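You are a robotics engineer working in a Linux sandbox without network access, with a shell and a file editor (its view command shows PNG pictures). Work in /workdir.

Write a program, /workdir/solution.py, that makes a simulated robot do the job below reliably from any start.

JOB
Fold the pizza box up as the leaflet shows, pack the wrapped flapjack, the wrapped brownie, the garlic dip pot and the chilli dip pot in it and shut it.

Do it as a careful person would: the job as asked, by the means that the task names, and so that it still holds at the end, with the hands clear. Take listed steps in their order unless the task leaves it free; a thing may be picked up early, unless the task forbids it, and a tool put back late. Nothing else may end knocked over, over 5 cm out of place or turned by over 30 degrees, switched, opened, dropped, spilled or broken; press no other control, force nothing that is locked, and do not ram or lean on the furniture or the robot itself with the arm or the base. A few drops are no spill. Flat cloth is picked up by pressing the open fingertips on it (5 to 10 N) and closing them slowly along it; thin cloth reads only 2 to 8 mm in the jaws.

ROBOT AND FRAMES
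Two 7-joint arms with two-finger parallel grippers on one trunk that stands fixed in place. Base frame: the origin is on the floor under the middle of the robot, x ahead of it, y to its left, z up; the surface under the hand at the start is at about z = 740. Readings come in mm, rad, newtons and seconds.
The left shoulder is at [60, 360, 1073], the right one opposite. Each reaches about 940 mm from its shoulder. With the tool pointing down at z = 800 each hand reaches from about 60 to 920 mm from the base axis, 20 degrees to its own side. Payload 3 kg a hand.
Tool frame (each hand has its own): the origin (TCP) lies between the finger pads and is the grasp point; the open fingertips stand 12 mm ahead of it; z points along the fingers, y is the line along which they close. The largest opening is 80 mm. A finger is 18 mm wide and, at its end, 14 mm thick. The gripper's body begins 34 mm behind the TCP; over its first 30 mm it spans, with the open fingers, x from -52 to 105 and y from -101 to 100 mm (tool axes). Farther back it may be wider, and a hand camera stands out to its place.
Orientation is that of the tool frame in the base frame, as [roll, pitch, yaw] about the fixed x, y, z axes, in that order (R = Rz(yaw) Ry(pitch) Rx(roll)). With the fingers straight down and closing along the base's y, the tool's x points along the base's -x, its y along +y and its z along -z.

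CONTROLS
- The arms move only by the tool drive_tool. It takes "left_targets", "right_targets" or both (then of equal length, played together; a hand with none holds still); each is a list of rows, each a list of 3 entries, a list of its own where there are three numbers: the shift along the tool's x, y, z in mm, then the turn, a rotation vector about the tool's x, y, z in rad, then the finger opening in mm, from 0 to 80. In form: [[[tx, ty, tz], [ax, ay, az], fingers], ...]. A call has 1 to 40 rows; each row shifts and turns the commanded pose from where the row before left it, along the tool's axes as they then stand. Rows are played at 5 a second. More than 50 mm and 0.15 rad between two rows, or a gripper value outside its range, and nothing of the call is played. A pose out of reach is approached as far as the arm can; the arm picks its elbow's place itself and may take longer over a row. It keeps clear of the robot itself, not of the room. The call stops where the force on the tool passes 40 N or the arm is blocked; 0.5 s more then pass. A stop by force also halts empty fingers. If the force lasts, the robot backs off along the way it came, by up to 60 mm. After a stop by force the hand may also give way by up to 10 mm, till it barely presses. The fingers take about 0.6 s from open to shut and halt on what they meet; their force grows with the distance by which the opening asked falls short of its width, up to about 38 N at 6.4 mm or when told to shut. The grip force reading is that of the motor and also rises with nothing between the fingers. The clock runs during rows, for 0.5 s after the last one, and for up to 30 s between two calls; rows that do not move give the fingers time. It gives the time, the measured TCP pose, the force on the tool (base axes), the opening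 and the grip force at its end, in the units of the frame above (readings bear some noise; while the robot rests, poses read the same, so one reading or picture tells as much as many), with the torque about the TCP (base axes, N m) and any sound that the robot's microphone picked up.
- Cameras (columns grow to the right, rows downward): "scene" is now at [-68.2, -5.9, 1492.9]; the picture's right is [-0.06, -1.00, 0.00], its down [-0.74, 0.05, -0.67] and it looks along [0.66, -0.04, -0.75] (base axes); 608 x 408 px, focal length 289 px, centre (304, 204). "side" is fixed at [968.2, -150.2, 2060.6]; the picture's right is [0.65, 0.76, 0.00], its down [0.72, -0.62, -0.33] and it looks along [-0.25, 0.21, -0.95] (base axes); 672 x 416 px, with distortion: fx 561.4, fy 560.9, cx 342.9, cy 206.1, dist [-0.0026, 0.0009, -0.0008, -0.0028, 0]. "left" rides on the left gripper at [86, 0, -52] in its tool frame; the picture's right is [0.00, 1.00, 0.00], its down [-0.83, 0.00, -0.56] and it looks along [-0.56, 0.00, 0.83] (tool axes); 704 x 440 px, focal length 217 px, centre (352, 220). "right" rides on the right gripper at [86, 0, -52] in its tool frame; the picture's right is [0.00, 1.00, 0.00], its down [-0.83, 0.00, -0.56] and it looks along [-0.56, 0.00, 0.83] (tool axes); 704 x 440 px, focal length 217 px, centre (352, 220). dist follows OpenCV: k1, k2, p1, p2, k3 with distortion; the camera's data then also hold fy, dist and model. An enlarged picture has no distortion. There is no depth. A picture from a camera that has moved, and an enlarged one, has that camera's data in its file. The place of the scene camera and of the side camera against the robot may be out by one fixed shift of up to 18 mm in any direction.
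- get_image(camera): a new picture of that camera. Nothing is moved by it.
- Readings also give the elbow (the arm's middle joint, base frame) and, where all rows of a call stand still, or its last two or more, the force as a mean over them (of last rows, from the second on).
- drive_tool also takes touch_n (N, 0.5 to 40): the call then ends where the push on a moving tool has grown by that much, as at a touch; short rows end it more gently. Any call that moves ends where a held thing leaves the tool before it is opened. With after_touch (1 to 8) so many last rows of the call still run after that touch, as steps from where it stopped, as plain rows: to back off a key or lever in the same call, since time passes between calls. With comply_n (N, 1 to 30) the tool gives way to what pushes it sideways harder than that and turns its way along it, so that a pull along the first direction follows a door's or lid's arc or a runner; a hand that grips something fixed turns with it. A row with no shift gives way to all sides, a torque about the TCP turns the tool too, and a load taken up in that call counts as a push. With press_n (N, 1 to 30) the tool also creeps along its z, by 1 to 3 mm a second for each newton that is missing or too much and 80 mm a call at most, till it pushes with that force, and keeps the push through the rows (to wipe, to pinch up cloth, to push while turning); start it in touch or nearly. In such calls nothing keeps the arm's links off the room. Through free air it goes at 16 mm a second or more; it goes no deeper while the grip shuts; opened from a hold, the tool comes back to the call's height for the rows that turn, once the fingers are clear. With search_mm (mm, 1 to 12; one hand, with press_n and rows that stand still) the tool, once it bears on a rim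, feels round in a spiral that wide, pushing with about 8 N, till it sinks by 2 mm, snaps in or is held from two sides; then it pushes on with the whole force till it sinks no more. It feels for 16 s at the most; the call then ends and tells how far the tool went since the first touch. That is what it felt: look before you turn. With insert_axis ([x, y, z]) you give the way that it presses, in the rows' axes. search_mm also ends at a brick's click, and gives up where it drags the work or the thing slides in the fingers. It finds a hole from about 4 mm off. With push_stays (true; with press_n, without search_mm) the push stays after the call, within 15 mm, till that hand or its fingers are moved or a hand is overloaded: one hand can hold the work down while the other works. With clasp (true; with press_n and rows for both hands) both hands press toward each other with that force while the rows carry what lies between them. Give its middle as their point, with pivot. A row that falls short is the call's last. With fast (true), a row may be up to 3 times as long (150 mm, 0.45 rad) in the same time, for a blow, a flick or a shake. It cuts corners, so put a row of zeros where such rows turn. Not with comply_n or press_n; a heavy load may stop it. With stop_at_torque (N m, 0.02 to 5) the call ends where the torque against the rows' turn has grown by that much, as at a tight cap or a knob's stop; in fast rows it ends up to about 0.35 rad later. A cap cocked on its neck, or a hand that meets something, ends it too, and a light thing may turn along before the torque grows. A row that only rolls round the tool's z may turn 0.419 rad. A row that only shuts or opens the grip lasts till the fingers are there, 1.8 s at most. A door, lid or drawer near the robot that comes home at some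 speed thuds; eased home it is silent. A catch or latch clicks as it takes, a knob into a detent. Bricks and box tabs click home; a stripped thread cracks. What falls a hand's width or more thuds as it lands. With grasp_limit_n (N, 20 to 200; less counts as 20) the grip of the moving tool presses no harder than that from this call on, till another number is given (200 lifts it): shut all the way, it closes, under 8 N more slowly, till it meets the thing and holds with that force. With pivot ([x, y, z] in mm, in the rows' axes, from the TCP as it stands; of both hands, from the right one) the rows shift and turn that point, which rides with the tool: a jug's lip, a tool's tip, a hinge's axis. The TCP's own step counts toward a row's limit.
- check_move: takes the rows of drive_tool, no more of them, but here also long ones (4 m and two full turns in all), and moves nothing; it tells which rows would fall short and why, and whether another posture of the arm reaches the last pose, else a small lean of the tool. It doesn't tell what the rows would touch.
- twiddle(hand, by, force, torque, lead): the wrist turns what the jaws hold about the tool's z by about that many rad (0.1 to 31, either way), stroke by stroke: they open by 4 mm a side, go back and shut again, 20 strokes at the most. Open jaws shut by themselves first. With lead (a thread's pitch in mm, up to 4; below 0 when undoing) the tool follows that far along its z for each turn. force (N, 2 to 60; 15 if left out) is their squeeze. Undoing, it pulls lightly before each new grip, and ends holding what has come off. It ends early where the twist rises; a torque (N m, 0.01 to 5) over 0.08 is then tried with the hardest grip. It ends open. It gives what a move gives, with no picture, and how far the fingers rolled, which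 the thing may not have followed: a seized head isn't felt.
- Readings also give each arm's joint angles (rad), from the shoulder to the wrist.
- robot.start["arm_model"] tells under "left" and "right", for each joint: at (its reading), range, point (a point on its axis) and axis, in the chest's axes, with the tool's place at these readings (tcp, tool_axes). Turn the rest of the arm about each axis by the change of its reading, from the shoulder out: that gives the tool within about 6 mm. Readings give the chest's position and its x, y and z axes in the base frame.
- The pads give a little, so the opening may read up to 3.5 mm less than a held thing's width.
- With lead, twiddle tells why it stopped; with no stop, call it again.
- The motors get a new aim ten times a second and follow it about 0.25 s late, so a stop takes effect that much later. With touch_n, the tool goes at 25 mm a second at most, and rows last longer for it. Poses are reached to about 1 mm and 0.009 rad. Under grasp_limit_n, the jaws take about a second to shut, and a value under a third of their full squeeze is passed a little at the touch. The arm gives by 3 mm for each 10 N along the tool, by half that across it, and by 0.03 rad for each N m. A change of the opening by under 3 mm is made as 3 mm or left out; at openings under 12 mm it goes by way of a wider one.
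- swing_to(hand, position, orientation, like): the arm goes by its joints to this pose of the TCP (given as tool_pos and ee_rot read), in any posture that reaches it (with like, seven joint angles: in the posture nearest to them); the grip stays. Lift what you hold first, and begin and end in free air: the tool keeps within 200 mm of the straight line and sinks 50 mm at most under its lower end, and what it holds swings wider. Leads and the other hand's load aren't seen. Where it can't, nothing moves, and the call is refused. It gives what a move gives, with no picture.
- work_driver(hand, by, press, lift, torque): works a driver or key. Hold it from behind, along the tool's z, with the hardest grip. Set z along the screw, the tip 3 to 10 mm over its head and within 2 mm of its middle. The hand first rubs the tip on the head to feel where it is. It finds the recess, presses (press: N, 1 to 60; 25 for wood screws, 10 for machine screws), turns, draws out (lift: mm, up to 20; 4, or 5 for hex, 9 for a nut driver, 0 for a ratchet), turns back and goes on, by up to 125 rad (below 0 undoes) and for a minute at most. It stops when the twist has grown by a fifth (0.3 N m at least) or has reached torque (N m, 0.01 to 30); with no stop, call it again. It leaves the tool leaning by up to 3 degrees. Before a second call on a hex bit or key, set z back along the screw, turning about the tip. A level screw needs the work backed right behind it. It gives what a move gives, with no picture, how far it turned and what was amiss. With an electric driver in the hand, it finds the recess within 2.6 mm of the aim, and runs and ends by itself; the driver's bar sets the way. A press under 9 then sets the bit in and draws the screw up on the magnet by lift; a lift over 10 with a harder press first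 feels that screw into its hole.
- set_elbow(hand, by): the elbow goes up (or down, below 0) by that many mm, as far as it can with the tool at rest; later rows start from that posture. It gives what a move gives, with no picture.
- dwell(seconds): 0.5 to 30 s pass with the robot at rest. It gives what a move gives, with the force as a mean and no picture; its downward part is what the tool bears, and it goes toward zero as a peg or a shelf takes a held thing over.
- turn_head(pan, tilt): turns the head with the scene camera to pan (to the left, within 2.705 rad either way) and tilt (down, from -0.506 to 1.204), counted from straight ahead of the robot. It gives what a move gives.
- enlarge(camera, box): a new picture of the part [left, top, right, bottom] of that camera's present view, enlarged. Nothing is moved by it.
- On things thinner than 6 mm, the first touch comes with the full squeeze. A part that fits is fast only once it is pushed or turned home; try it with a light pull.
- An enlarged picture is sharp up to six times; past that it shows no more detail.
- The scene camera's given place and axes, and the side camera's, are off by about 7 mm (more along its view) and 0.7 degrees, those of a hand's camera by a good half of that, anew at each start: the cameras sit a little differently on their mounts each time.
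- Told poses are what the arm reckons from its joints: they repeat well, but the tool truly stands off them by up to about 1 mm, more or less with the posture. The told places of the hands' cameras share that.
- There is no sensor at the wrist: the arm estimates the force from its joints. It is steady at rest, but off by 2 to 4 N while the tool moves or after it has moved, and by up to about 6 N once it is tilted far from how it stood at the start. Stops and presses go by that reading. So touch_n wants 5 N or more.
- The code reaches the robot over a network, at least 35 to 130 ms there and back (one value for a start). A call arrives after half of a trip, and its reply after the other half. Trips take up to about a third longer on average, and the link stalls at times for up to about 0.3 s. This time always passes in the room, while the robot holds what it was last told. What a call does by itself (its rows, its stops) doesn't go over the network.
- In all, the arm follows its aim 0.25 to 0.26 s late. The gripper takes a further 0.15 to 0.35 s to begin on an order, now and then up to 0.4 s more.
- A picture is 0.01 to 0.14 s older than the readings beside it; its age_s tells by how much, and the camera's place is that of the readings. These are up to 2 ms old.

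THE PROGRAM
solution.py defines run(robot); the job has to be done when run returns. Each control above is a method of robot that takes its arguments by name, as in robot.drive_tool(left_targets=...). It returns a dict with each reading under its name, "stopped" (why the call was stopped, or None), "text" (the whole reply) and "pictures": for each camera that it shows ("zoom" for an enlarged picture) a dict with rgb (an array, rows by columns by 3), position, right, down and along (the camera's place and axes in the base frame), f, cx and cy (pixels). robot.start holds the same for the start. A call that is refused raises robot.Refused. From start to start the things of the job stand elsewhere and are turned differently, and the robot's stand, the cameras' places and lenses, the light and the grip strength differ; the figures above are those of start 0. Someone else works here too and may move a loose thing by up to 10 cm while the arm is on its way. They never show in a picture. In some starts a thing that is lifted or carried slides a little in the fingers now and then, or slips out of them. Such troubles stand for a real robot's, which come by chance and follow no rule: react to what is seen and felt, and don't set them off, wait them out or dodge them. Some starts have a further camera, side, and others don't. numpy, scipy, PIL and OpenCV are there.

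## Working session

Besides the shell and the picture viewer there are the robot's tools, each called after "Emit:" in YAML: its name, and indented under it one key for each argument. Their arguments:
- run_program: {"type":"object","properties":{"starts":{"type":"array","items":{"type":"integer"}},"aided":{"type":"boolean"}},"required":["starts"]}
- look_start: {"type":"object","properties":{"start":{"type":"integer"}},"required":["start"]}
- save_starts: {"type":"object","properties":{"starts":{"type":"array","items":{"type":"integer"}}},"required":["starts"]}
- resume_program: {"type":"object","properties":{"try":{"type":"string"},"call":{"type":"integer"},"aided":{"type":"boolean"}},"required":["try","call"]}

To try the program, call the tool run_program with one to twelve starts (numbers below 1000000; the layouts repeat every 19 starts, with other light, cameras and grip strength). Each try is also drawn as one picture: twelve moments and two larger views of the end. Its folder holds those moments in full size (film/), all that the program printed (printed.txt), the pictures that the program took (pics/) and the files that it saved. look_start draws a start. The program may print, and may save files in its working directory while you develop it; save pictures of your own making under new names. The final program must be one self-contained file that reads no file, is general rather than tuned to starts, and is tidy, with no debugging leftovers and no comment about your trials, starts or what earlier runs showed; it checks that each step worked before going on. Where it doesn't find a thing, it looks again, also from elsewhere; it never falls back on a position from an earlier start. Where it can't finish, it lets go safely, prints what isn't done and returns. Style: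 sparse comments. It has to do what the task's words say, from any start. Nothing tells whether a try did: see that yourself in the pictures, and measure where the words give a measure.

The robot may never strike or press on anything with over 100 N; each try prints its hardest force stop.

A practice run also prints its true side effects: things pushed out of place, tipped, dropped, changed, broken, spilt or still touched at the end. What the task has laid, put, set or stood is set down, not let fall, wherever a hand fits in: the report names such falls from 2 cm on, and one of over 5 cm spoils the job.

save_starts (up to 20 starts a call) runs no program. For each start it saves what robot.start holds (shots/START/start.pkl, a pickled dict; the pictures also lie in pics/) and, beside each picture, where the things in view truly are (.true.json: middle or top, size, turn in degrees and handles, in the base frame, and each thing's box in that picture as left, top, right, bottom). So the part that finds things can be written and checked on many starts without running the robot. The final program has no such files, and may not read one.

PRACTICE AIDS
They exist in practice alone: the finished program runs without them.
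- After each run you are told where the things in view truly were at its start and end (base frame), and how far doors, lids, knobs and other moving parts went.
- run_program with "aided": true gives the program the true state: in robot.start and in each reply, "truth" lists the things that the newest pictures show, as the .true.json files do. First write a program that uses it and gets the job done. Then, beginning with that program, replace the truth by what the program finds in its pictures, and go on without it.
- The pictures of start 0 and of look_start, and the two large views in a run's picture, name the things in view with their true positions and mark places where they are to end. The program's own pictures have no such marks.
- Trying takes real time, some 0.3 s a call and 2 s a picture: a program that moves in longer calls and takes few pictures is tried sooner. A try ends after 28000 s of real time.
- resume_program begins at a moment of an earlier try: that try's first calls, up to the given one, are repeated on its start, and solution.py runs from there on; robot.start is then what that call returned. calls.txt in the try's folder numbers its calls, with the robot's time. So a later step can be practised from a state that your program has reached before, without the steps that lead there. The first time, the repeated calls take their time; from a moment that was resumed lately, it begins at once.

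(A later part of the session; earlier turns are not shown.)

```bash
cd /workdir; cat src/c_sight.py src/d_plan.py
```

```text
SHOULDER = {'left': vec(60, 360, 1073), 'right': vec(60, -360, 1073)}
BALL = np.array([rot_z(a) @ (cos(b), 0, sin(b)) for a in range(0, 360, 45) for b in (-65, -22, 22, 65)])
CELL = 4
GRID = np.dstack(np.meshgrid(np.arange(100, 1000, CELL), np.arange(-500, 900, CELL), [TABLE], indexing='ij'))


def grown(mask, by):
    return cv2.dilate(np.uint8(mask), cv2.getStructuringElement(cv2.MORPH_ELLIPSE, (2 * by + 1,) * 2)) > 0


def robot_solids(arms, camera):
    """Rough shapes of the hands and arms, to tell what they hide from a camera."""
    solids = []
    for hand in HANDS:
        tool, half = Frame(*arms.pose(hand)), arms.opening(hand) / 2
        parts = [block((-12, 12), (s * (half - 2), s * (half + 28)), (-36, 14)) for s in (1, -1)]
        parts += [block((-30, 30), (-105, 105), (-107, -33)), block((-55, 50), (-50, 50), (-270, -38))]
        if hand != camera:
            parts.append(block((30, 115), (-22, 22), (-95, -38)))
        joints = tool.point((0, 0, -240)), vec(*arms.reading[hand + '_elbow']), SHOULDER[hand]
        links = [np.vstack([joint + 85 * BALL for joint in joints[i:i + 2]]) for i in (0, 1)]
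        solids += [tool.point(part) for part in parts] + links * (hand != camera)
    return solids


def commonest_grey(colours):
    hues = np.diff(np.log(colours))
    counts, a, b = np.histogram2d(*hues.T, 31, [(-.16, .16), (-.24, .24)])
    i, j = np.unravel_index(cv2.GaussianBlur(counts, (0, 0), 1.5).argmax(), counts.shape)
    return np.median(colours[np.abs(hues - (a[i], b[j])).max(1) < .06], 0)


class View:
    """A picture, balanced so that the table is grey, and the place of its camera."""

    def __init__(self, camera, picture, mount, error, white, hiding):
        self.camera, self.mount, self.size = camera, mount, picture['rgb'].shape[:2]
        self.told = Frame(picture['position'], np.column_stack([picture[k] for k in ('right', 'down', 'along')]))
        self.f, self.middle = picture['f'], vec(picture['cx'], picture['cy']) - .5
        self.correct(error)
        self.clear = np.float32(~self.mask(hiding))
        rgb = cv2.GaussianBlur(np.float32(picture['rgb']) + 1, (0, 0), .7)
        spots = self.pixels(GRID[60:180, 75:275].reshape(-1, 3))
        table = self.read(rgb, spots)[self.read(self.clear, spots) > .9]
        self.white = commonest_grey(table) if white is None else white
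        grey = (table / self.white)[np.abs(np.diff(np.log(table / self.white))).max(1) < .06]
        self.rgb = rgb / np.float32(self.white * (np.median(grey) if len(grey) > 300 else 1))
        red, green, blue = cv2.split(self.rgb)
        self.hue = np.dstack([np.log(red / green), np.log(green / blue)])
        self.warmth = (red - blue) * ((.5 - self.hue[..., 0]) / .15).clip(0, 1)
        self.card = np.float32((np.abs(self.hue - (.18, .3)) < (.12, .17)).all(2) & (green > .2))

    def correct(self, error):
        """The error is a shift and a turn in the axes of the camera's mount."""
        self.eye = Frame(self.told.origin + self.mount @ error[:3],
                         turned(self.mount @ np.radians(error[3:])) @ self.told.axes)

    def pixels(self, points):
        p = self.eye.local(points)
        return self.middle + self.f * p[..., :2] / np.maximum(p[..., 2:], 1)

    def read(self, image, pixels):
        """The image's values at these pixels; zero outside it."""
        spots = np.float32(pixels.reshape(-1, pixels.shape[-2], 2).clip(-9, 9999))
        values = cv2.remap(np.float32(image), spots, None, cv2.INTER_LINEAR)
        return values.reshape(pixels.shape[:-1] + image.shape[2:])

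    def from_above(self, image, points=GRID):
        return self.read(image, self.pixels(points))

    def mask(self, solids, near=8):
        image = np.zeros(self.size, np.uint8)
        for p in map(self.eye.local, solids):
            a, b = p[p[:, 2] > near, None], p[p[:, 2] <= near]
            if len(a):
                cuts = a + (b - a) * (a[..., 2:] - near) / (a[..., 2:] - b[:, 2:])
                p = np.vstack([a[:, 0], cuts.reshape(-1, 3)])
                hull = cv2.convexHull(np.int32((self.middle + self.f * p[:, :2] / p[:, 2:]) * 8))
                cv2.fillConvexPoly(image, hull, 1, shift=3)
        return image > 0

    def evidence(self):
        return (2 * self.card - 1) * self.clear


def edge_points(box, eye, shift=(0, 0)):
    """The border points of all panels, on the face that the eye sees, shifted outward and along."""
    points = []
    for name, frame in box.panels.items():
        flat, out = BORDERS[name][:, :2], BORDERS[name][:, 2:]
        flat = flat + shift[0] * out + shift[1] * out[:, ::-1] * (1, -1)
        points.append(frame.point(np.c_[flat, np.full(len(flat), CARD * (frame.local(eye)[2] > 0))]))
    return np.vstack(points)


class Edges:
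    """Where a view shows the outline of the box, within `reach` mm of where it is expected."""

    def __init__(self, view, box, reach):
        points, outward, onward = [edge_points(box, view.eye.origin, s) for s in ((0, 0), (1, 0), (0, 1))]
        spots, scale = view.pixels(points), view.eye.local(points)[:, 2].clip(1) / view.f
        normal = (view.pixels(onward) - spots)[:, ::-1] * (1, -1)
        normal /= norm(normal, axis=1, keepdims=True) + 1e-9
        breadth = ((view.pixels(outward) - spots) * normal).sum(1)
        normal *= np.sign(breadth)[:, None]
        body = view.mask(box.solids())
        line = spots[:, None] + normal[:, None] * np.c_[[-4, 0, 4, 6]]
        self.use = ((view.read(view.clear, line).min(1) > .9) & (view.read(body, line[:, 2:]).max(1) < .1)
                    & (np.abs(breadth) * scale > .15) & (scale * view.f > 30))
        self.view, self.normal, self.scale = view, normal[self.use], scale[self.use]
        self.found, self.seen = spots[self.use], np.zeros(self.use.sum(), bool)
        if self.use.any():
            self.search(np.clip(reach / self.scale, 2, 40))

    def search(self, reach):
        steps = np.arange(-int(reach.max()) - 4, int(reach.max()) + 5)
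        line = self.found[:, None] + self.normal[:, None] * steps[:, None]
        warmth, card, clear = [self.view.read(image, line) for image in
                               (self.view.warmth, self.view.card, self.view.clear)]
        fall = warmth[:, :-2] - warmth[:, 2:]
        off = np.abs(steps[3:-3]) / reach[:, None]
        merit = (fall[:, 2:-2] * (1 - .4 * off) * (off <= 1) * (card[:, :-6] > .5) * (card[:, 6:] < .5)
                 * (clear[:, 6:] > .9))
        rows, best = np.arange(len(line)), merit.argmax(1)
        weights = fall[rows[:, None], best[:, None] + np.arange(1, 4)].clip(1e-6)
        self.found = self.found + self.normal * (steps[best + 3] + weights @ (-1, 0, 1) / weights.sum(1))[:, None]
        self.seen = merit[rows, best] > .04

    def misses(self, box):
        spots = self.view.pixels(edge_points(box, self.view.eye.origin)[self.use])
        return (((spots - self.found) * self.normal).sum(1) * self.scale)[self.seen]


def agreement(views, box):
    """The share of the expected outline that the views show in its place."""
    edges = [Edges(view, box, 5) for view in views]
    return sum((np.abs(e.misses(box)) < np.maximum(2.8, e.scale[e.seen])).sum() for e in edges) / max(
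        30, sum(len(e.seen) for e in edges))


def fit(views, box, creases=(), errors=None, leeway=(40, 40, 15), reaches=(16, 10, 6, 4, 3)):
    """Fits the place of the box, the given creases and, if given, the cameras' errors to the views.

    Returns the box and how uncertain its place is.
    """
    cameras = list(errors or ())
    start = np.hstack([box.place, [box.fold.get(name, 0) for name in creases], *[errors[c] for c in cameras]])
    leeway = np.hstack([leeway, [8] * len(creases),
                        *[np.repeat((15, 1) if camera == 'scene' else (4, .5), 3) for camera in cameras]])

    def build(values):
        for i, camera in enumerate(cameras):
            errors[camera] = values[3 + len(creases):][6 * i:6 * i + 6]
        for view in views if cameras else ():
            view.correct(errors[view.camera])
        return Box(values[:3], {**box.fold, **dict(zip(creases, values[3:]))})

    def misses(values):
        guess = build(values)
        return np.hstack([e.misses(guess) for e in edges])

    values = start
    for reach in reaches:
        guess = build(values)
        edges = [Edges(view, guess, reach) for view in views]
        miss = misses(values)
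        slope = np.column_stack([misses(values + nudge) - miss for nudge in np.eye(len(values)) * .02]) / .02
        step = np.zeros(len(values))
        for softness in (reach, reach / 2, reach / 4, reach / 4):
            weight = .25 / (1 + ((miss + slope @ step) / softness) ** 2)
            stiffness = slope.T * weight @ slope + np.diag(leeway ** -2.)
            step = -np.linalg.solve(stiffness, slope.T * weight @ miss + (values - start) / leeway ** 2)
        values = values + step
    return build(values), np.sqrt(np.diag(np.linalg.inv(stiffness))[:3] @ (1, 1, 2.3 ** 2))


def scan(views, box, crease, angles):
    """The box with the angle at this crease that explains the views best; a tie keeps the expected one."""
    evidence = [view.evidence() for view in views]

    def merit(angle):
        solids = box.bent({crease: angle}).solids()
        shown = sum(e[view.mask(solids)].sum() for view, e in zip(views, evidence))
        return shown - 2 * abs(angle - box.fold.get(crease, 0))
    return box.bent({crease: max(angles, key=merit)})


def search(view, box, yaws):
    """The place on the table where the outline of the box matches a wide view best."""
    half = 100
    shown = cv2.copyMakeBorder(view.from_above(view.evidence()), *[half] * 4, cv2.BORDER_CONSTANT)
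    around = GRID[:2 * half + 1, :2 * half + 1] - GRID[half, half] + box.origin
    best = -np.inf
    for yaw in yaws:
        body = view.from_above(view.mask(box.at((*box.origin[:2], yaw)).solids()), around) > .5
        match = cv2.matchTemplate(shown, np.float32(1.6 * body - .6 * grown(body, 4)), cv2.TM_CCORR)
        if match.max() > best:
            best, place = match.max(), (*GRID.reshape(-1, 3)[match.argmax(), :2], yaw)
    return box.at(place)


def covered(views, box):
    """The points of the flat blank that most views show as hidden under something."""
    votes = sum(view.from_above(view.evidence() * view.mask(box.solids())) for view in views)
    return GRID[grown(~grown(votes > -.9, 1), 1)]


class Food(NamedTuple):
    size: tuple
    height: float
    label: tuple
    colour: tuple
    spot: tuple

    @property
    def round(self):
        return self.size[0] == self.size[1]

    def depth(self, size, x, y):
        return size[0] / 2 - np.hypot(x, y) if self.round else np.minimum(size[0] / 2 - abs(x), size[1] / 2 - abs(y))


# top face, height, white label, colour against the table, place in the box
FOOD = {
    'wrapped flapjack': Food((100, 42), 22, (45, 19), (1.26, 1.01, .66), (-39, -24, 90)),
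    'wrapped brownie': Food((75, 46), 26, (45, 19), (.64, .51, .44), (39, 42, 90)),
    'garlic dip pot': Food((53, 53), 30, (53, 53), (1.53, 1.5, 1.46), (-36, 57, 80)),
    'chilli dip pot': Food((53, 53), 30, (41, 41), (1.2, .49, .42), (33, -33, 54)),
}
BOARD = 10


def match_food(view, food, guess, span, cell, turns):
    """The frame under the food within `span` of the guess, and how well the view matches it, up to 1."""
    half, steps = (np.add(food.size, 16) / 2 / cell).astype(int), int(span / cell)
    x, y = np.meshgrid(*[np.arange(-n, n + 1) * cell for n in half], indexing='ij')
    label, top = food.depth(food.label, x, y), food.depth(food.size, x, y)
    pattern = np.float32(np.clip(label / max(cell, 1.5) + .5, 0, 1) - .2 * ((abs(x) < 17) & (abs(y) < 4)))
    band, window = np.float32((top > 1) & (top < 5)), np.float32(label > -6)
    x, y = np.meshgrid(*[np.arange(-n, n + 1) * cell for n in half + steps], indexing='ij')
    points, best = np.dstack([x, y, np.full(x.shape, food.height)]), (guess, 0)
    for turn in (0,) if food.round else turns:
        frame = guess.sub(0, 0, turn)
        rgb = view.from_above(view.rgb, frame.point(points)) + 1e-3
        off = np.log(cv2.GaussianBlur(rgb, (0, 0), 1.2 / cell) / food.colour)
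        tint = np.diff(off) / (.12 + .45 * abs(np.diff(np.log(food.colour))))
        alike = np.float32(np.exp(-(tint ** 4).sum(2) - (off[..., 0] / (.4 if food.label == food.size else .6)) ** 4))
        shape = cv2.matchTemplate(rgb[..., 2], pattern, cv2.TM_CCOEFF_NORMED, mask=window)
        body = cv2.matchTemplate(alike, band / band.sum(), cv2.TM_CCORR)
        score = np.nan_to_num(shape, posinf=0, neginf=0).clip(0, 1) * (body / .6).clip(0, 1)
        if score.max() > best[1]:
            shift = (np.unravel_index(score.argmax(), score.shape) - vec(steps)) * cell
            best = frame.sub(*shift), score.max()
    return best


def on_board(view, food, item):
    """Whether the green of the board shows round the food."""
    x, y = np.mgrid[-70:71:3, -70:71:3]
    hue = view.from_above(view.hue, item.point(np.dstack([x, y, 0 * x])))
    return (hue[abs(food.depth(food.size, x, y) + 7.5) < 4.5, 0] < -.25).mean() > .25


def patch(*rectangles):
    """Points round rectangles that are given as (least x, most x, least y, most y)."""
    return np.vstack([border(((a, c), (b, c), (b, d), (a, d)), 12)[:, :2] for a, b, c, d in rectangles])


class Needs(NamedTuple):
    """What some work needs around the box, in the box frame."""
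    bare: np.ndarray  # nothing may stand here
    low: np.ndarray  # nothing taller than the food may stand here
    borne: np.ndarray  # this has to lie on the table
    reach: list  # hand, fingertip, rotation
    yaws: tuple = (-180, 0, 180)  # least, best, most


def at_wing(back):
    """The farthest pose of the right hand at a wing, with the back wall at this angle."""
    return 'right', rot_x(back) @ (85, 174, -8) + (0, 96.5, 0), rot_x(back) @ down(270, 15, 0)


LID_FLAT = (-119, 119, 135, 349)
FOR_SIDES = Needs(
    patch((-131, 131, -145, 140), (-93, 93, -183, 0), LID_FLAT, (-178, 178, -190, -55)),
    patch((-245, 245, -210, -10), (-225, 225, 0, 70)),
    patch((-178, 178, -190, 135)),
    [('right', (-25, -72, 3), down(180, 18)), ('right', (-143, -112, 0), down(190)),
     ('right', (-65, -115, 16), down(190, 20, 180))],
    (60, 85, 135))
FOR_WALLS = Needs(
    patch((-138, 138, -150, 150), (-93, 93, -183, 0), LID_FLAT, (-45, 5, -215, 0)),
    patch((-230, 230, -190, 190), (-120, 80, -300, 0)),
    patch((-95, 95, -215, 135)),
    [('right', (0, -55, 3), down(270, 12)), ('right', (130, -130, 16), down(270, 10)),
     ('right', (67, -69, 16), down(270, 10)), ('right', (-49, -80, 45), down(180)),
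     ('left', (-135, 125, 65), down(90, 10)), ('left', (-67, 69, 65), down(90, 10))],
    (-15, 15, 45))
FOR_LID = Needs(
    patch((-110, 110, -115, 135), LID_FLAT, (-55, 30, 135, 425)),
    patch((-200, 110, -290, 0)),
    patch((-95, 95, -100, 140)),
    [at_wing(46), ('right', (39, 42, 9), down(270)), ('right', (-36, 57, 9), down(260)),
     ('left', (0, 270, 190), rot_x(-42) @ down(180))],
    (-10, 5, 45))


def placed(points, places):
    """The points of the box frame as they lie for each of the places."""
    x, y, yaw = places.T[..., None]
    return x + cos(yaw) * points[:, 0] - sin(yaw) * points[:, 1], y + sin(yaw) * points[:, 0] + cos(yaw) * points[:, 1]


def spare_reach(hand, tip, rotation, places):
    """How much of the arm's length is to spare at this pose, for each place of the box."""
    wrist = tip - 219 * rotation[:, 2]
    x, y = placed(np.array([wrist, tip]), places)
    arm = np.c_[x[:, 0], y[:, 0], np.full(len(x), TABLE + wrist[2])] - SHOULDER[hand]
    axis = np.c_[np.diff(x), np.diff(y), np.full(len(x), tip[2] - wrist[2])] / 219
    stretch = np.hypot((arm * axis).sum(1), norm(np.cross(arm, axis), axis=1) - 88)
    return np.minimum(712 - stretch, stretch - 260)


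class Table:
    """A map of what stands on the table besides the box."""

    def __init__(self):
        self.taken = np.zeros(GRID.shape[:2], bool)
        self.by_food = np.zeros(GRID.shape[:2], bool)

    def update(self, view, box, food):
        shade = [prism(solid[:, :2], TABLE, solid[:, 2].max()) for solid in box.solids()]
        known = ~grown(view.from_above(view.clear * ~view.mask(shade)) < .99, 4)
        light = np.log(view.rgb[..., 1])
        steep = np.hypot(cv2.Sobel(light, -1, 1, 0), cv2.Sobel(light, -1, 0, 1)) / 8
        odd = (np.abs(cv2.GaussianBlur(view.hue, (0, 0), 1)).max(2) > .11) | (light < -1) | (steep > .07)
        self.taken[known] = view.from_above(odd)[known] > .5
        for item in food:
            self.by_food |= norm(GRID[..., :2] - item.origin[:2], axis=2) < 105
        near = (GRID[..., 0] < 450) & (abs(GRID[..., 1]) < 230)
        self.edge = GRID[(self.taken & near).sum(1) > .7 * near.sum(1).max(), 0, 0].max(initial=200)
        _, parts, sizes, _ = cv2.connectedComponentsWithStats(np.uint8(self.taken & (GRID[..., 0] > self.edge + 30)))
        things = (parts > 0) & (sizes[parts, cv2.CC_STAT_AREA] > 25)
        self.room = [CELL * (cv2.distanceTransform(np.uint8(~m), cv2.DIST_L2, 5)
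                             - cv2.distanceTransform(np.uint8(m), cv2.DIST_L2, 5))
                     for m in (things, things & ~self.by_food)]

    def margin(self, needs, places):
        """The least room to spare, for each place of the box."""
        margins = [spare_reach(*pose, places) for pose in needs.reach]
        for points, room in zip((needs.bare, needs.low), self.room):
            cells = [((v - v0) / CELL).round().astype(int).clip(0, n - 1)
                     for v, v0, n in zip(placed(points, places), GRID[0, 0], room.shape)]
            margins.append(room[tuple(cells)].min(1))
        least, _, most = needs.yaws
        return np.min([*margins, placed(needs.bare, places)[0].min(1) - 180,
                       placed(needs.borne, places)[0].min(1) - self.edge,
                       20 + 4 * np.minimum(places[:, 2] - least, most - places[:, 2])], 0)

    def better_place(self, needs, box):
        """Where the box should go for this work; None if it may stay."""
        least, best, most = needs.yaws
        places = np.mgrid[400:700:10, 0:380:10, least:most + 1:5].reshape(3, -1).T
        margin, here = self.margin(needs, places), self.margin(needs, box.place[None])[0]
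        if here > min(10, margin.max() - 6):
            return None
        effort = norm(places[:, :2] - box.place[:2], axis=1) / 40 + abs(places[:, 2] - best) / 5
        goal = places[np.argmax(np.minimum(margin, 35) - effort)]
        return goal if (abs(goal - box.place) > (8, 8, 3)).any() else None

    def route(self, box, goal, reach=()):
        """Places that lead the box to the goal past the other things."""
        outline = np.vstack([box.local(frame.point(np.c_[BORDERS[name][::3, :2], BORDERS[name][::3, 0] * 0]))
                             for name, frame in box.panels.items()])[:, :2]
        share = np.linspace(0, 1, 13)[:, None]
        bows = np.mgrid[-120:121:20, -120:121:20, :1].reshape(3, -1).T
        routes = box.place + share * (*(goal - box.place)[:2], wrap(goal[2] - box.yaw)) + \
            4 * share * (1 - share) * bows[:, None]
        margin = self.margin(Needs(outline, outline[:1], FOR_LID.borne, reach, (-999, 0, 999)), routes.reshape(-1, 3))
        cost = (np.clip(25 - margin, 0, None) ** 2).reshape(len(bows), -1).sum(1) + norm(bows, axis=1)
        return routes[cost.argmin()]

    def press_points(self, route):
        """Two fingertip poses with which the hands can slide the flat blank along the route."""
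        spots = [(x, y, 10) for x in (-70, -35, 0, 35, 70) for y in range(-165, 300, 30)]
        spots = vec(*spots, *[(x, y, 10) for x in (-110, 110) for y in range(-75, 76, 30)])
        x, y = placed(spots, route)
        left, right = [np.minimum([spare_reach(hand, spot, down(0), route).min() for spot in spots],
                                  x.min(0) - self.edge - 30) for hand in HANDS]
        dx, dy = x[:, :, None] - x[:, None], y[:, :, None] - y[:, None]
        heading = np.degrees(np.arctan2(dy, dx))
        merit = np.min(np.broadcast_arrays(left[:, None], right, np.hypot(dx, dy)[0] - 205,
                                           3 * (heading.min(0) - 40), 3 * (155 - heading.max(0))), 0)
        i, j = np.unravel_index(merit.argmax(), merit.shape)
        heading = heading[0, i, j] - route[0, 2]
        return {'left': (spots[i], down(heading)), 'right': (spots[j], down(heading + 180))}
```

```bash
cd /workdir; cat src/e_bench.py; sed -n 405,432p runs/083_start102/calls.txt | cut -c1-220; ls runs/083_start102/ runs/083_start102/film; ls runs/083_start102/pics | grep -E '^(40|41|42|43|44|45)'
```

```text
class Bench:
    """Keeps track of the box and the food, and brings the box to where the hands can work on it."""

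    def __init__(self, robot):
        self.robot, self.arms, self.table = robot, Arms(robot), Table()
        self.errors = {camera: np.zeros(6) for camera in ('scene', *HANDS)}
        self.whites, self.food = {}, {}
        self.box = Box((550, 150, 0), {})

    def angle(self, crease):
        return self.box.fold.get(crease, 0)

    def expect(self, angles):
        self.box = self.box.bent(angles)

    def view(self, camera, part=None):
        reply = self.robot.get_image(camera=camera) if part is None else self.robot.enlarge(camera=camera, box=part)
        view = View(camera, reply['pictures'][camera if part is None else 'zoom'],
                    self.arms.pose(camera)[1] if camera in HANDS else np.eye(3),
                    self.errors[camera], self.whites.get(camera), robot_solids(self.arms, camera))
        self.whites[camera] = view.white
        return view

    def clear_height(self):
        return max(75, max(solid[:, 2].max() for solid in self.box.solids()) - TABLE + 35)

    def overhead(self, x, y, turn=90):
        """Poses high over this point from which both hand cameras see the table."""
        return {'left': ROOM((x, y + 140, 250), down(180 - turn)), 'right': ROOM((x, y - 140, 250), down(180 + turn))}

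    def parked(self, hand):
        y = self.box.origin[1]
        return ROOM((430, y + 380, 250), down(150)) if hand == 'left' else ROOM((430, y - 400, 230), down(270))

    def calibrate(self):
        """Finds the flat blank and, from it, how the cameras sit on their mounts. Returns the views."""
        self.robot.turn_head(pan=.15, tilt=.85)
        for shift in (0, 50, -50):
            views = []
            for x, turn in ((480, 0), (600, 175), (540, 90)):
                self.arms.travel(self.overhead(x, 140 + shift, turn), 200)
                views += [self.view(hand) for hand in HANDS]
            self.scene = self.view('scene')
            self.errors = {camera: np.zeros(6) for camera in self.errors}
            box, _ = fit([self.scene], search(self.scene, self.box, range(-180, 180, 4)))
            self.box, _ = fit(views + [self.scene], box, errors=self.errors, reaches=(45, 30, 20, 12, 6, 4, 3))
            if min(agreement([view], self.box) for view in views) > .7:
                return views + [self.scene]
        raise Lost('the flat box')

    def measure(self, views, box, creases):
        """Fits the box to the views; if that is poor, starts again from other angles at the creases."""
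        best = box, 0
        for guess in [box] + [box.bent({crease: angle}) for crease in creases for angle in (90, 0, 45)]:
            guess, _ = fit(views, guess)
            for crease in creases:
                guess = scan(views, guess, crease, range(-60 if 'ear' in crease[0] else 0, 131, 4))
            guess, doubt = fit(views, guess, list(guess.fold), reaches=(10, 6, 4, 3))
            best = max(best, (guess, agreement(views, guess) * (doubt < 2)), key=lambda found: found[1])
            if best[1] > .9:
                break
        return best

    def posts(self, shift):
        """A point beside the box, from which its creases show end on, and one over it."""
        x, y = self.box.origin[0], np.clip(self.box.origin[1], 40, 260) + shift
        beside = (min(x + 190, 630), min(y + 80, 270)) if self.angle('back') > 20 else (max(x - 170, 410), y)
        return [beside, (np.clip(x, 500, 570), y)]

    def survey(self, *creases):
        """Finds the box and measures these creases."""
        for shift, least in ((0, .82), (0, .82), (60, .76), (-60, .7)):
            views = []
            for post in self.posts(shift)[not creases:]:
                self.arms.travel(self.overhead(*post), self.clear_height())
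                for hand in HANDS:
                    self.arms.untwist(hand)
                views += [self.view(hand) for hand in HANDS]
            self.scene = self.view('scene')
            found = self.measure(views, self.box, creases)
            if found[1] < .88:
                box = search(self.scene, self.box, self.box.yaw + np.arange(-60, 61, 4))
                found = max(self.measure(views, fit(views + [self.scene], box)[0], creases), found, key=lambda f: f[1])
            self.box = found[0]
            if found[1] > least:
                return self.table.update(self.scene, self.box, self.food.values())
        raise Lost('the box')

    def glance(self, hands):
        """Checks, from where the hands are, that the box has not been moved."""
        views = [self.view(hand) for hand in hands]
        box, _ = fit(views, self.box, list(self.box.fold), leeway=(4, 4, 1.5), reaches=(10, 6, 4, 3))
        if agreement(views, box) < .65 or norm((box.place - self.box.place) * (1, 1, 2)) > 8:
            raise Trouble('the box is not where it was')

    def approach(self, goals):
        """Brings hands over their goals, looks once more and lowers them. An idle hand is parked."""
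        idle = {hand: self.parked(hand) for hand in HANDS if hand not in goals}
        self.arms.travel({**idle, **goals}, self.clear_height(), land=False)
        self.glance(goals)
        self.arms.go({hand: [goal] + STILL for hand, goal in goals.items()}, step=20, touch_n=15)

    def pinch(self, hand, goal, least=1.5, most=16):
        self.arms.go({hand: [(*goal[:2], 0)] + STILL * 2})
        if not least < self.arms.opening(hand) < most:
            raise Trouble('the card is not in the jaws')

    def let_go(self):
        """Opens the jaws, wide for springy card and a little for food, and draws both hands back."""
        arms = self.arms
        wider = {hand: np.interp(arms.opening(hand), (1, 1.5, 30, 36, 48), (0, 70, 70, 50, 57)) for hand in HANDS}
        with suppress(Trouble):
            arms.go({hand: [(None, None, max(wider[hand], arms.grip[hand]))] + STILL * 3 for hand in HANDS},
                    grasp_limit_n=200)
        back = {hand: [(p - 50 * rotation[:, 2], None, None)] for hand, (p, rotation) in arms.aim.items()}
        try:
            arms.go(back, step=15)
        except Trouble:
            for hand in HANDS:
                with suppress(Trouble):
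                    arms.go({hand: back[hand]}, step=15)

    def settle(self, needs):
        """Moves the box, if it has to, to a place that suits the work."""
        for _ in range(6):
            goal = self.table.better_place(needs, self.box)
            if goal is None:
                return
            try:
                (self.carry if self.angle(('side', 1)) > 70 else self.slide)(goal)
            except Trouble as trouble:
                print(f'moving the box: {trouble}')
                self.let_go()
            self.survey()

    def lead(self, hands, route):
        """Takes the box along the route with the hands that are on it."""
        arms = self.arms
        held = {hand: (self.box.local(arms.aim[hand][0]), self.box.axes.T @ arms.aim[hand][1]) for hand in hands}
        ways = {hand: [Frame.flat(*place)(*held[hand], at=(0, 0, 0)) for place in route] for hand in hands}
        try:
            arms.go({hand: way[1:] for hand, way in ways.items()}, step=10 if len(hands) > 1 else 25)
        finally:
            off = sum(norm([waypoint[0] - arms.pose(hand)[0] for waypoint in ways[hand]], axis=1) for hand in hands)
            self.box = self.box.at(route[off.argmin()])

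    def slide(self, goal):
        """Slides the flat blank under a fingertip of each hand."""
        turn = wrap(goal[2] - self.box.yaw)
        route = self.table.route(self.box, goal)[:int(12 * min(1, 85 / max(abs(turn), 1))) + 1]
        self.approach({hand: self.box(*pose, 0) for hand, pose in self.table.press_points(route).items()})
        self.arms.press(HANDS, 11)
        self.lead(HANDS, route)

    def carry(self, goal):
        """Slides the box by a wall."""
        tip, rotation = ((0, -93.1, 16), down(180)) if self.angle('front') > 80 else ((92.5, 0, 16), down(90))
        self.approach({'left': self.box(tip, rotation, 36)})
        self.pinch('left', self.box(tip, rotation))
        self.lead(['left'], self.table.route(self.box, goal, [('left', tip, rotation)]))
        self.arms.go({'left': [(None, None, 36)] + STILL})

    def uncover(self, cover, home):
        """Draws off the cloth that lies on these points of the blank's rim. Returns whether there was any.

        A fingertip in a slot holds the blank. It first drags both back from `home`, so that the
        pull leaves the cloth near its old place.
        """
        arms, points = self.arms, self.box.local(cover)[:, :2]
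        slot = vec(np.copysign(49.5, points[:, 0].mean()), -91.5)
        far = norm(points - slot, axis=1)
        way = np.average(points - slot, 0, (far.max() + 1 - far) ** 2)
        line = self.box.sub(*slot, np.degrees(np.arctan2(way[1], way[0])))
        outward = line.axes[:, 0]
        back, side = np.clip(30 - (home - self.box.origin) @ outward, 0, 60), np.copysign(1, outward[1])
        puller, holder = HANDS if side > 0 else HANDS[::-1]

        def pinching(x, z=15, opening=0):
            return line((norm(way) - back + x, 0, z), down(0, 20, 180), opening)

        def hooking(x, z=0):
            return arms.aim[holder][0] + line.axes @ (x, 0, z), None, None
        self.approach({holder: line((0, 0, 7), down(90 * side, 20, 180), 0, (0, -14 * side, 12)),
                       puller: pinching(0, 100, 80)})
        arms.press([holder], 11)
        arms.go({holder: [hooking(-back)] + STILL}, step=3)
        self.box = self.box.at(self.box.place - back * outward)
        arms.go({puller: [pinching(0, 11, 80)] + STILL}, step=15, touch_n=15)
        arms.go({puller: [pinching(0, 11)] + STILL * 2})
        held, slack = arms.opening(puller) > 1, arms.force(puller)
        for x in range(6, 97, 6) if held else ():
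            sink = 1.5 * (arms.force(holder)[2] < 6)
            arms.go({puller: [pinching(x)] + STILL * 2, holder: [hooking(0, -sink)]}, step=3)
            pull = (slack - arms.force(puller)) @ outward
            if pull > 24 or pull < 5 and x > np.ptp(far) + 20:
                break
        arms.go({puller: [(None, None, 60)] + STILL * 2})
        arms.go({holder: [hooking(3, 6), hooking(3, 35)], puller: arms.up(puller, 35)}, step=4)
        return held

    def find_food(self, name):
        """Looks for it with the head, then from above with the right hand."""
        corners = self.scene.pixels(block((250, 850), (-420, 380), (TABLE, TABLE)))
        part = np.clip([*corners.min(0), *corners.max(0)], 0, self.scene.size[::-1] * 2).tolist()
        for post in (None, (480, -120), (600, -220), (480, -300), (400, -20), (520, 100)):
            if post:
                self.arms.travel({'left': self.parked('left'), 'right': ROOM((*post, 270), down(180))}, 240)
            view = self.view('right') if post else self.view('scene', part)
            item, score = match_food(view, FOOD[name], Frame.flat(550, -20, 0, TABLE + BOARD), 400, 2.5,
                                     range(-90, 90, 15))
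            if score > .75:
                self.food[name] = item
                return item
        raise Lost('the ' + name)

    def see_food(self, name, guess, heading):
        """Its place near the guess as the right hand sees it, or None. Glare may hide it from one side."""
        food = FOOD[name]
        for aside in (0, 60, -60):
            post = Frame.flat(*guess.origin[:2], heading)((0, aside, 85), down(0), food.size[1] + 14)
            self.arms.travel({'left': self.parked('left'), 'right': post}, 85, land=False)
            view = self.view('right')
            item, _ = match_food(view, food, guess, 30, 1.5, range(-30, 31, 5))
            floor = CARD if self.in_box(item) else BOARD if on_board(view, food, item) else 0
            sight = item.point((0, 0, food.height)) - view.eye.origin
            under = item.origin + sight * (TABLE + floor - item.origin[2]) / sight[2]
            item, score = match_food(view, food, Frame(under, item.axes), 3, .5, range(-4, 5))
            if score > .78:
                return item

    def in_box(self, item):
        return np.abs(self.box.local(item.origin)[:2]).max() < 85
405 650.0 s drive_tool
406 650.1 s get_image
407 651.6 s drive_tool
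408 651.8 s get_image
409 653.3 s drive_tool
410 653.4 s get_image
411 654.9 s drive_tool
412 657.5 s drive_tool
413 659.5 s drive_tool
414 660.9 s drive_tool
415 664.0 s drive_tool
416 664.1 s get_image
417 664.2 s get_image
418 665.8 s drive_tool
419 667.4 s drive_tool
420 668.6 s drive_tool
421 669.9 s drive_tool
422 671.1 s drive_tool
423 672.7 s drive_tool
424 674.2 s drive_tool
425 675.6 s drive_tool
426 675.7 s get_image
427 677.2 s drive_tool
428 677.3 s get_image
429 679.8 s drive_tool
430 681.2 s drive_tool
431 684.5 s drive_tool
432 686.8 s swing_to
runs/083_start102/:
calls.txt
film
film.png
pics
printed.txt
solution.py

runs/083_start102/film:
00_0s.png
01_46s.png
02_80s.png
03_130s.png
04_201s.png
05_268s.png
06_369s.png
07_462s.png
08_529s.png
09_627s.png
10_724s.png
11_809s.png
403_left.json
403_left.png
404_right.json
404_right.png
413_right.json
413_right.png
415_right.json
415_right.png
417_right.json
417_right.png
419_right.json
419_right.png
421_right.json
421_right.png
423_right.json
423_right.png
425_right.json
425_right.png
432_left.json
432_left.png
433_right.json
433_right.png
442_right.json
442_right.png
444_right.json
444_right.png
446_right.json
446_right.png
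448_right.json
448_right.png
455_left.json
455_left.png
456_right.json
456_right.png
```

```bash
cd /workdir; python3 - <<'E'
from PIL import Image, ImageDraw
names=['425_right','433_right','432_left','442_right','444_right','446_right']
W,H=704,440
im=Image.new('RGB',(W*2,H*3))
for i,n in enumerate(names):
    p=Image.open(f'runs/083_start102/pics/{n}.png').convert('RGB')
    ImageDraw.Draw(p).text((5,5),n,fill=(255,255,0))
    im.paste(p,((i%2)*W,(i//2)*H))
im.save('v/a.png')
E
sed -n 432,475p runs/083_start102/calls.txt | tr '\n' ';'
```

```text
432 686.8 s swing_to;433 686.9 s get_image;434 687.0 s get_image;435 687.2 s get_image;436 690.3 s drive_tool;437 690.5 s get_image;438 693.9 s drive_tool;439 694.0 s get_image;440 697.5 s drive_tool;441 697.7 s get_image;442 699.2 s drive_tool;443 701.8 s drive_tool;444 703.8 s drive_tool;445 705.3 s drive_tool;446 708.1 s drive_tool;447 708.2 s get_image;448 708.4 s get_image;449 709.9 s drive_tool;450 711.6 s drive_tool;451 712.8 s drive_tool;452 714.0 s drive_tool;453 715.3 s drive_tool;454 716.7 s drive_tool;455 718.1 s drive_tool;456 720.1 s drive_tool;457 720.2 s get_image;458 722.5 s drive_tool;459 722.6 s get_image;460 724.1 s drive_tool;461 725.7 s drive_tool;462 727.1 s drive_tool;463 728.5 s drive_tool;464 732.0 s drive_tool;465 732.1 s get_image;466 732.3 s get_image;467 732.5 s get_image;468 735.5 s drive_tool;469 735.6 s get_image;470 737.0 s drive_tool;471 737.2 s get_image;472 738.7 s drive_tool;473 741.3 s drive_tool;474 747.3 s drive_tool;475 748.8 s drive_tool;
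```

View /workdir/v/a.png

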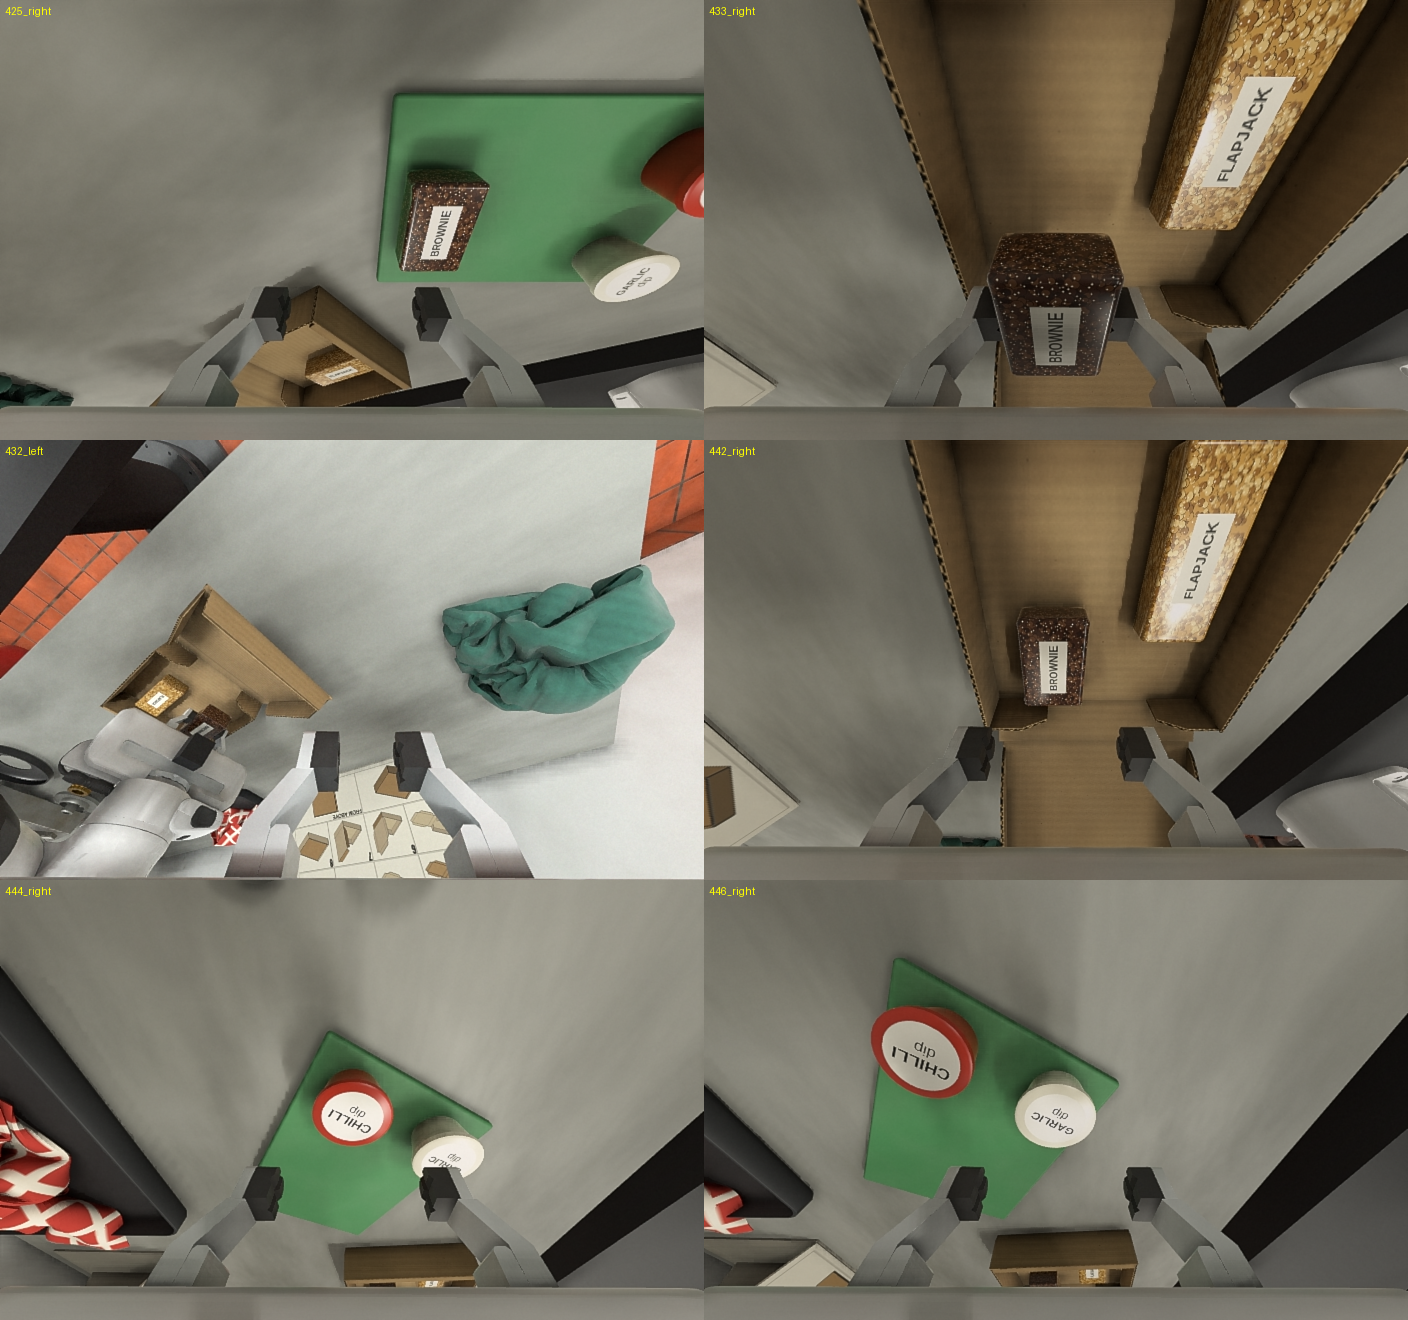

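```bash
cd /workdir; python3 - <<'E'
from PIL import Image, ImageDraw
names=['456_right','465_right','467_right','496_right','498_right','511_right']
W,H=704,440
im=Image.new('RGB',(W*2,H*3))
for i,n in enumerate(names):
    p=Image.open(f'runs/083_start102/pics/{n}.png').convert('RGB')
    ImageDraw.Draw(p).text((5,5),n,fill=(255,255,0))
    im.paste(p,((i%2)*W,(i//2)*H))
im.save('v/a.png')
E
cat runs/083_start102/pics/465_right.json
```

```text
{"position": [390.8, 70.3, 886.8], "right": [-0.9656, 0.2597, -0.0022], "down": [0.214, 0.8004, 0.5599], "along": [0.1473, 0.5402, -0.8285], "f": 217.0, "cx": 352.0, "cy": 220.0, "age_s": 0.04}
```

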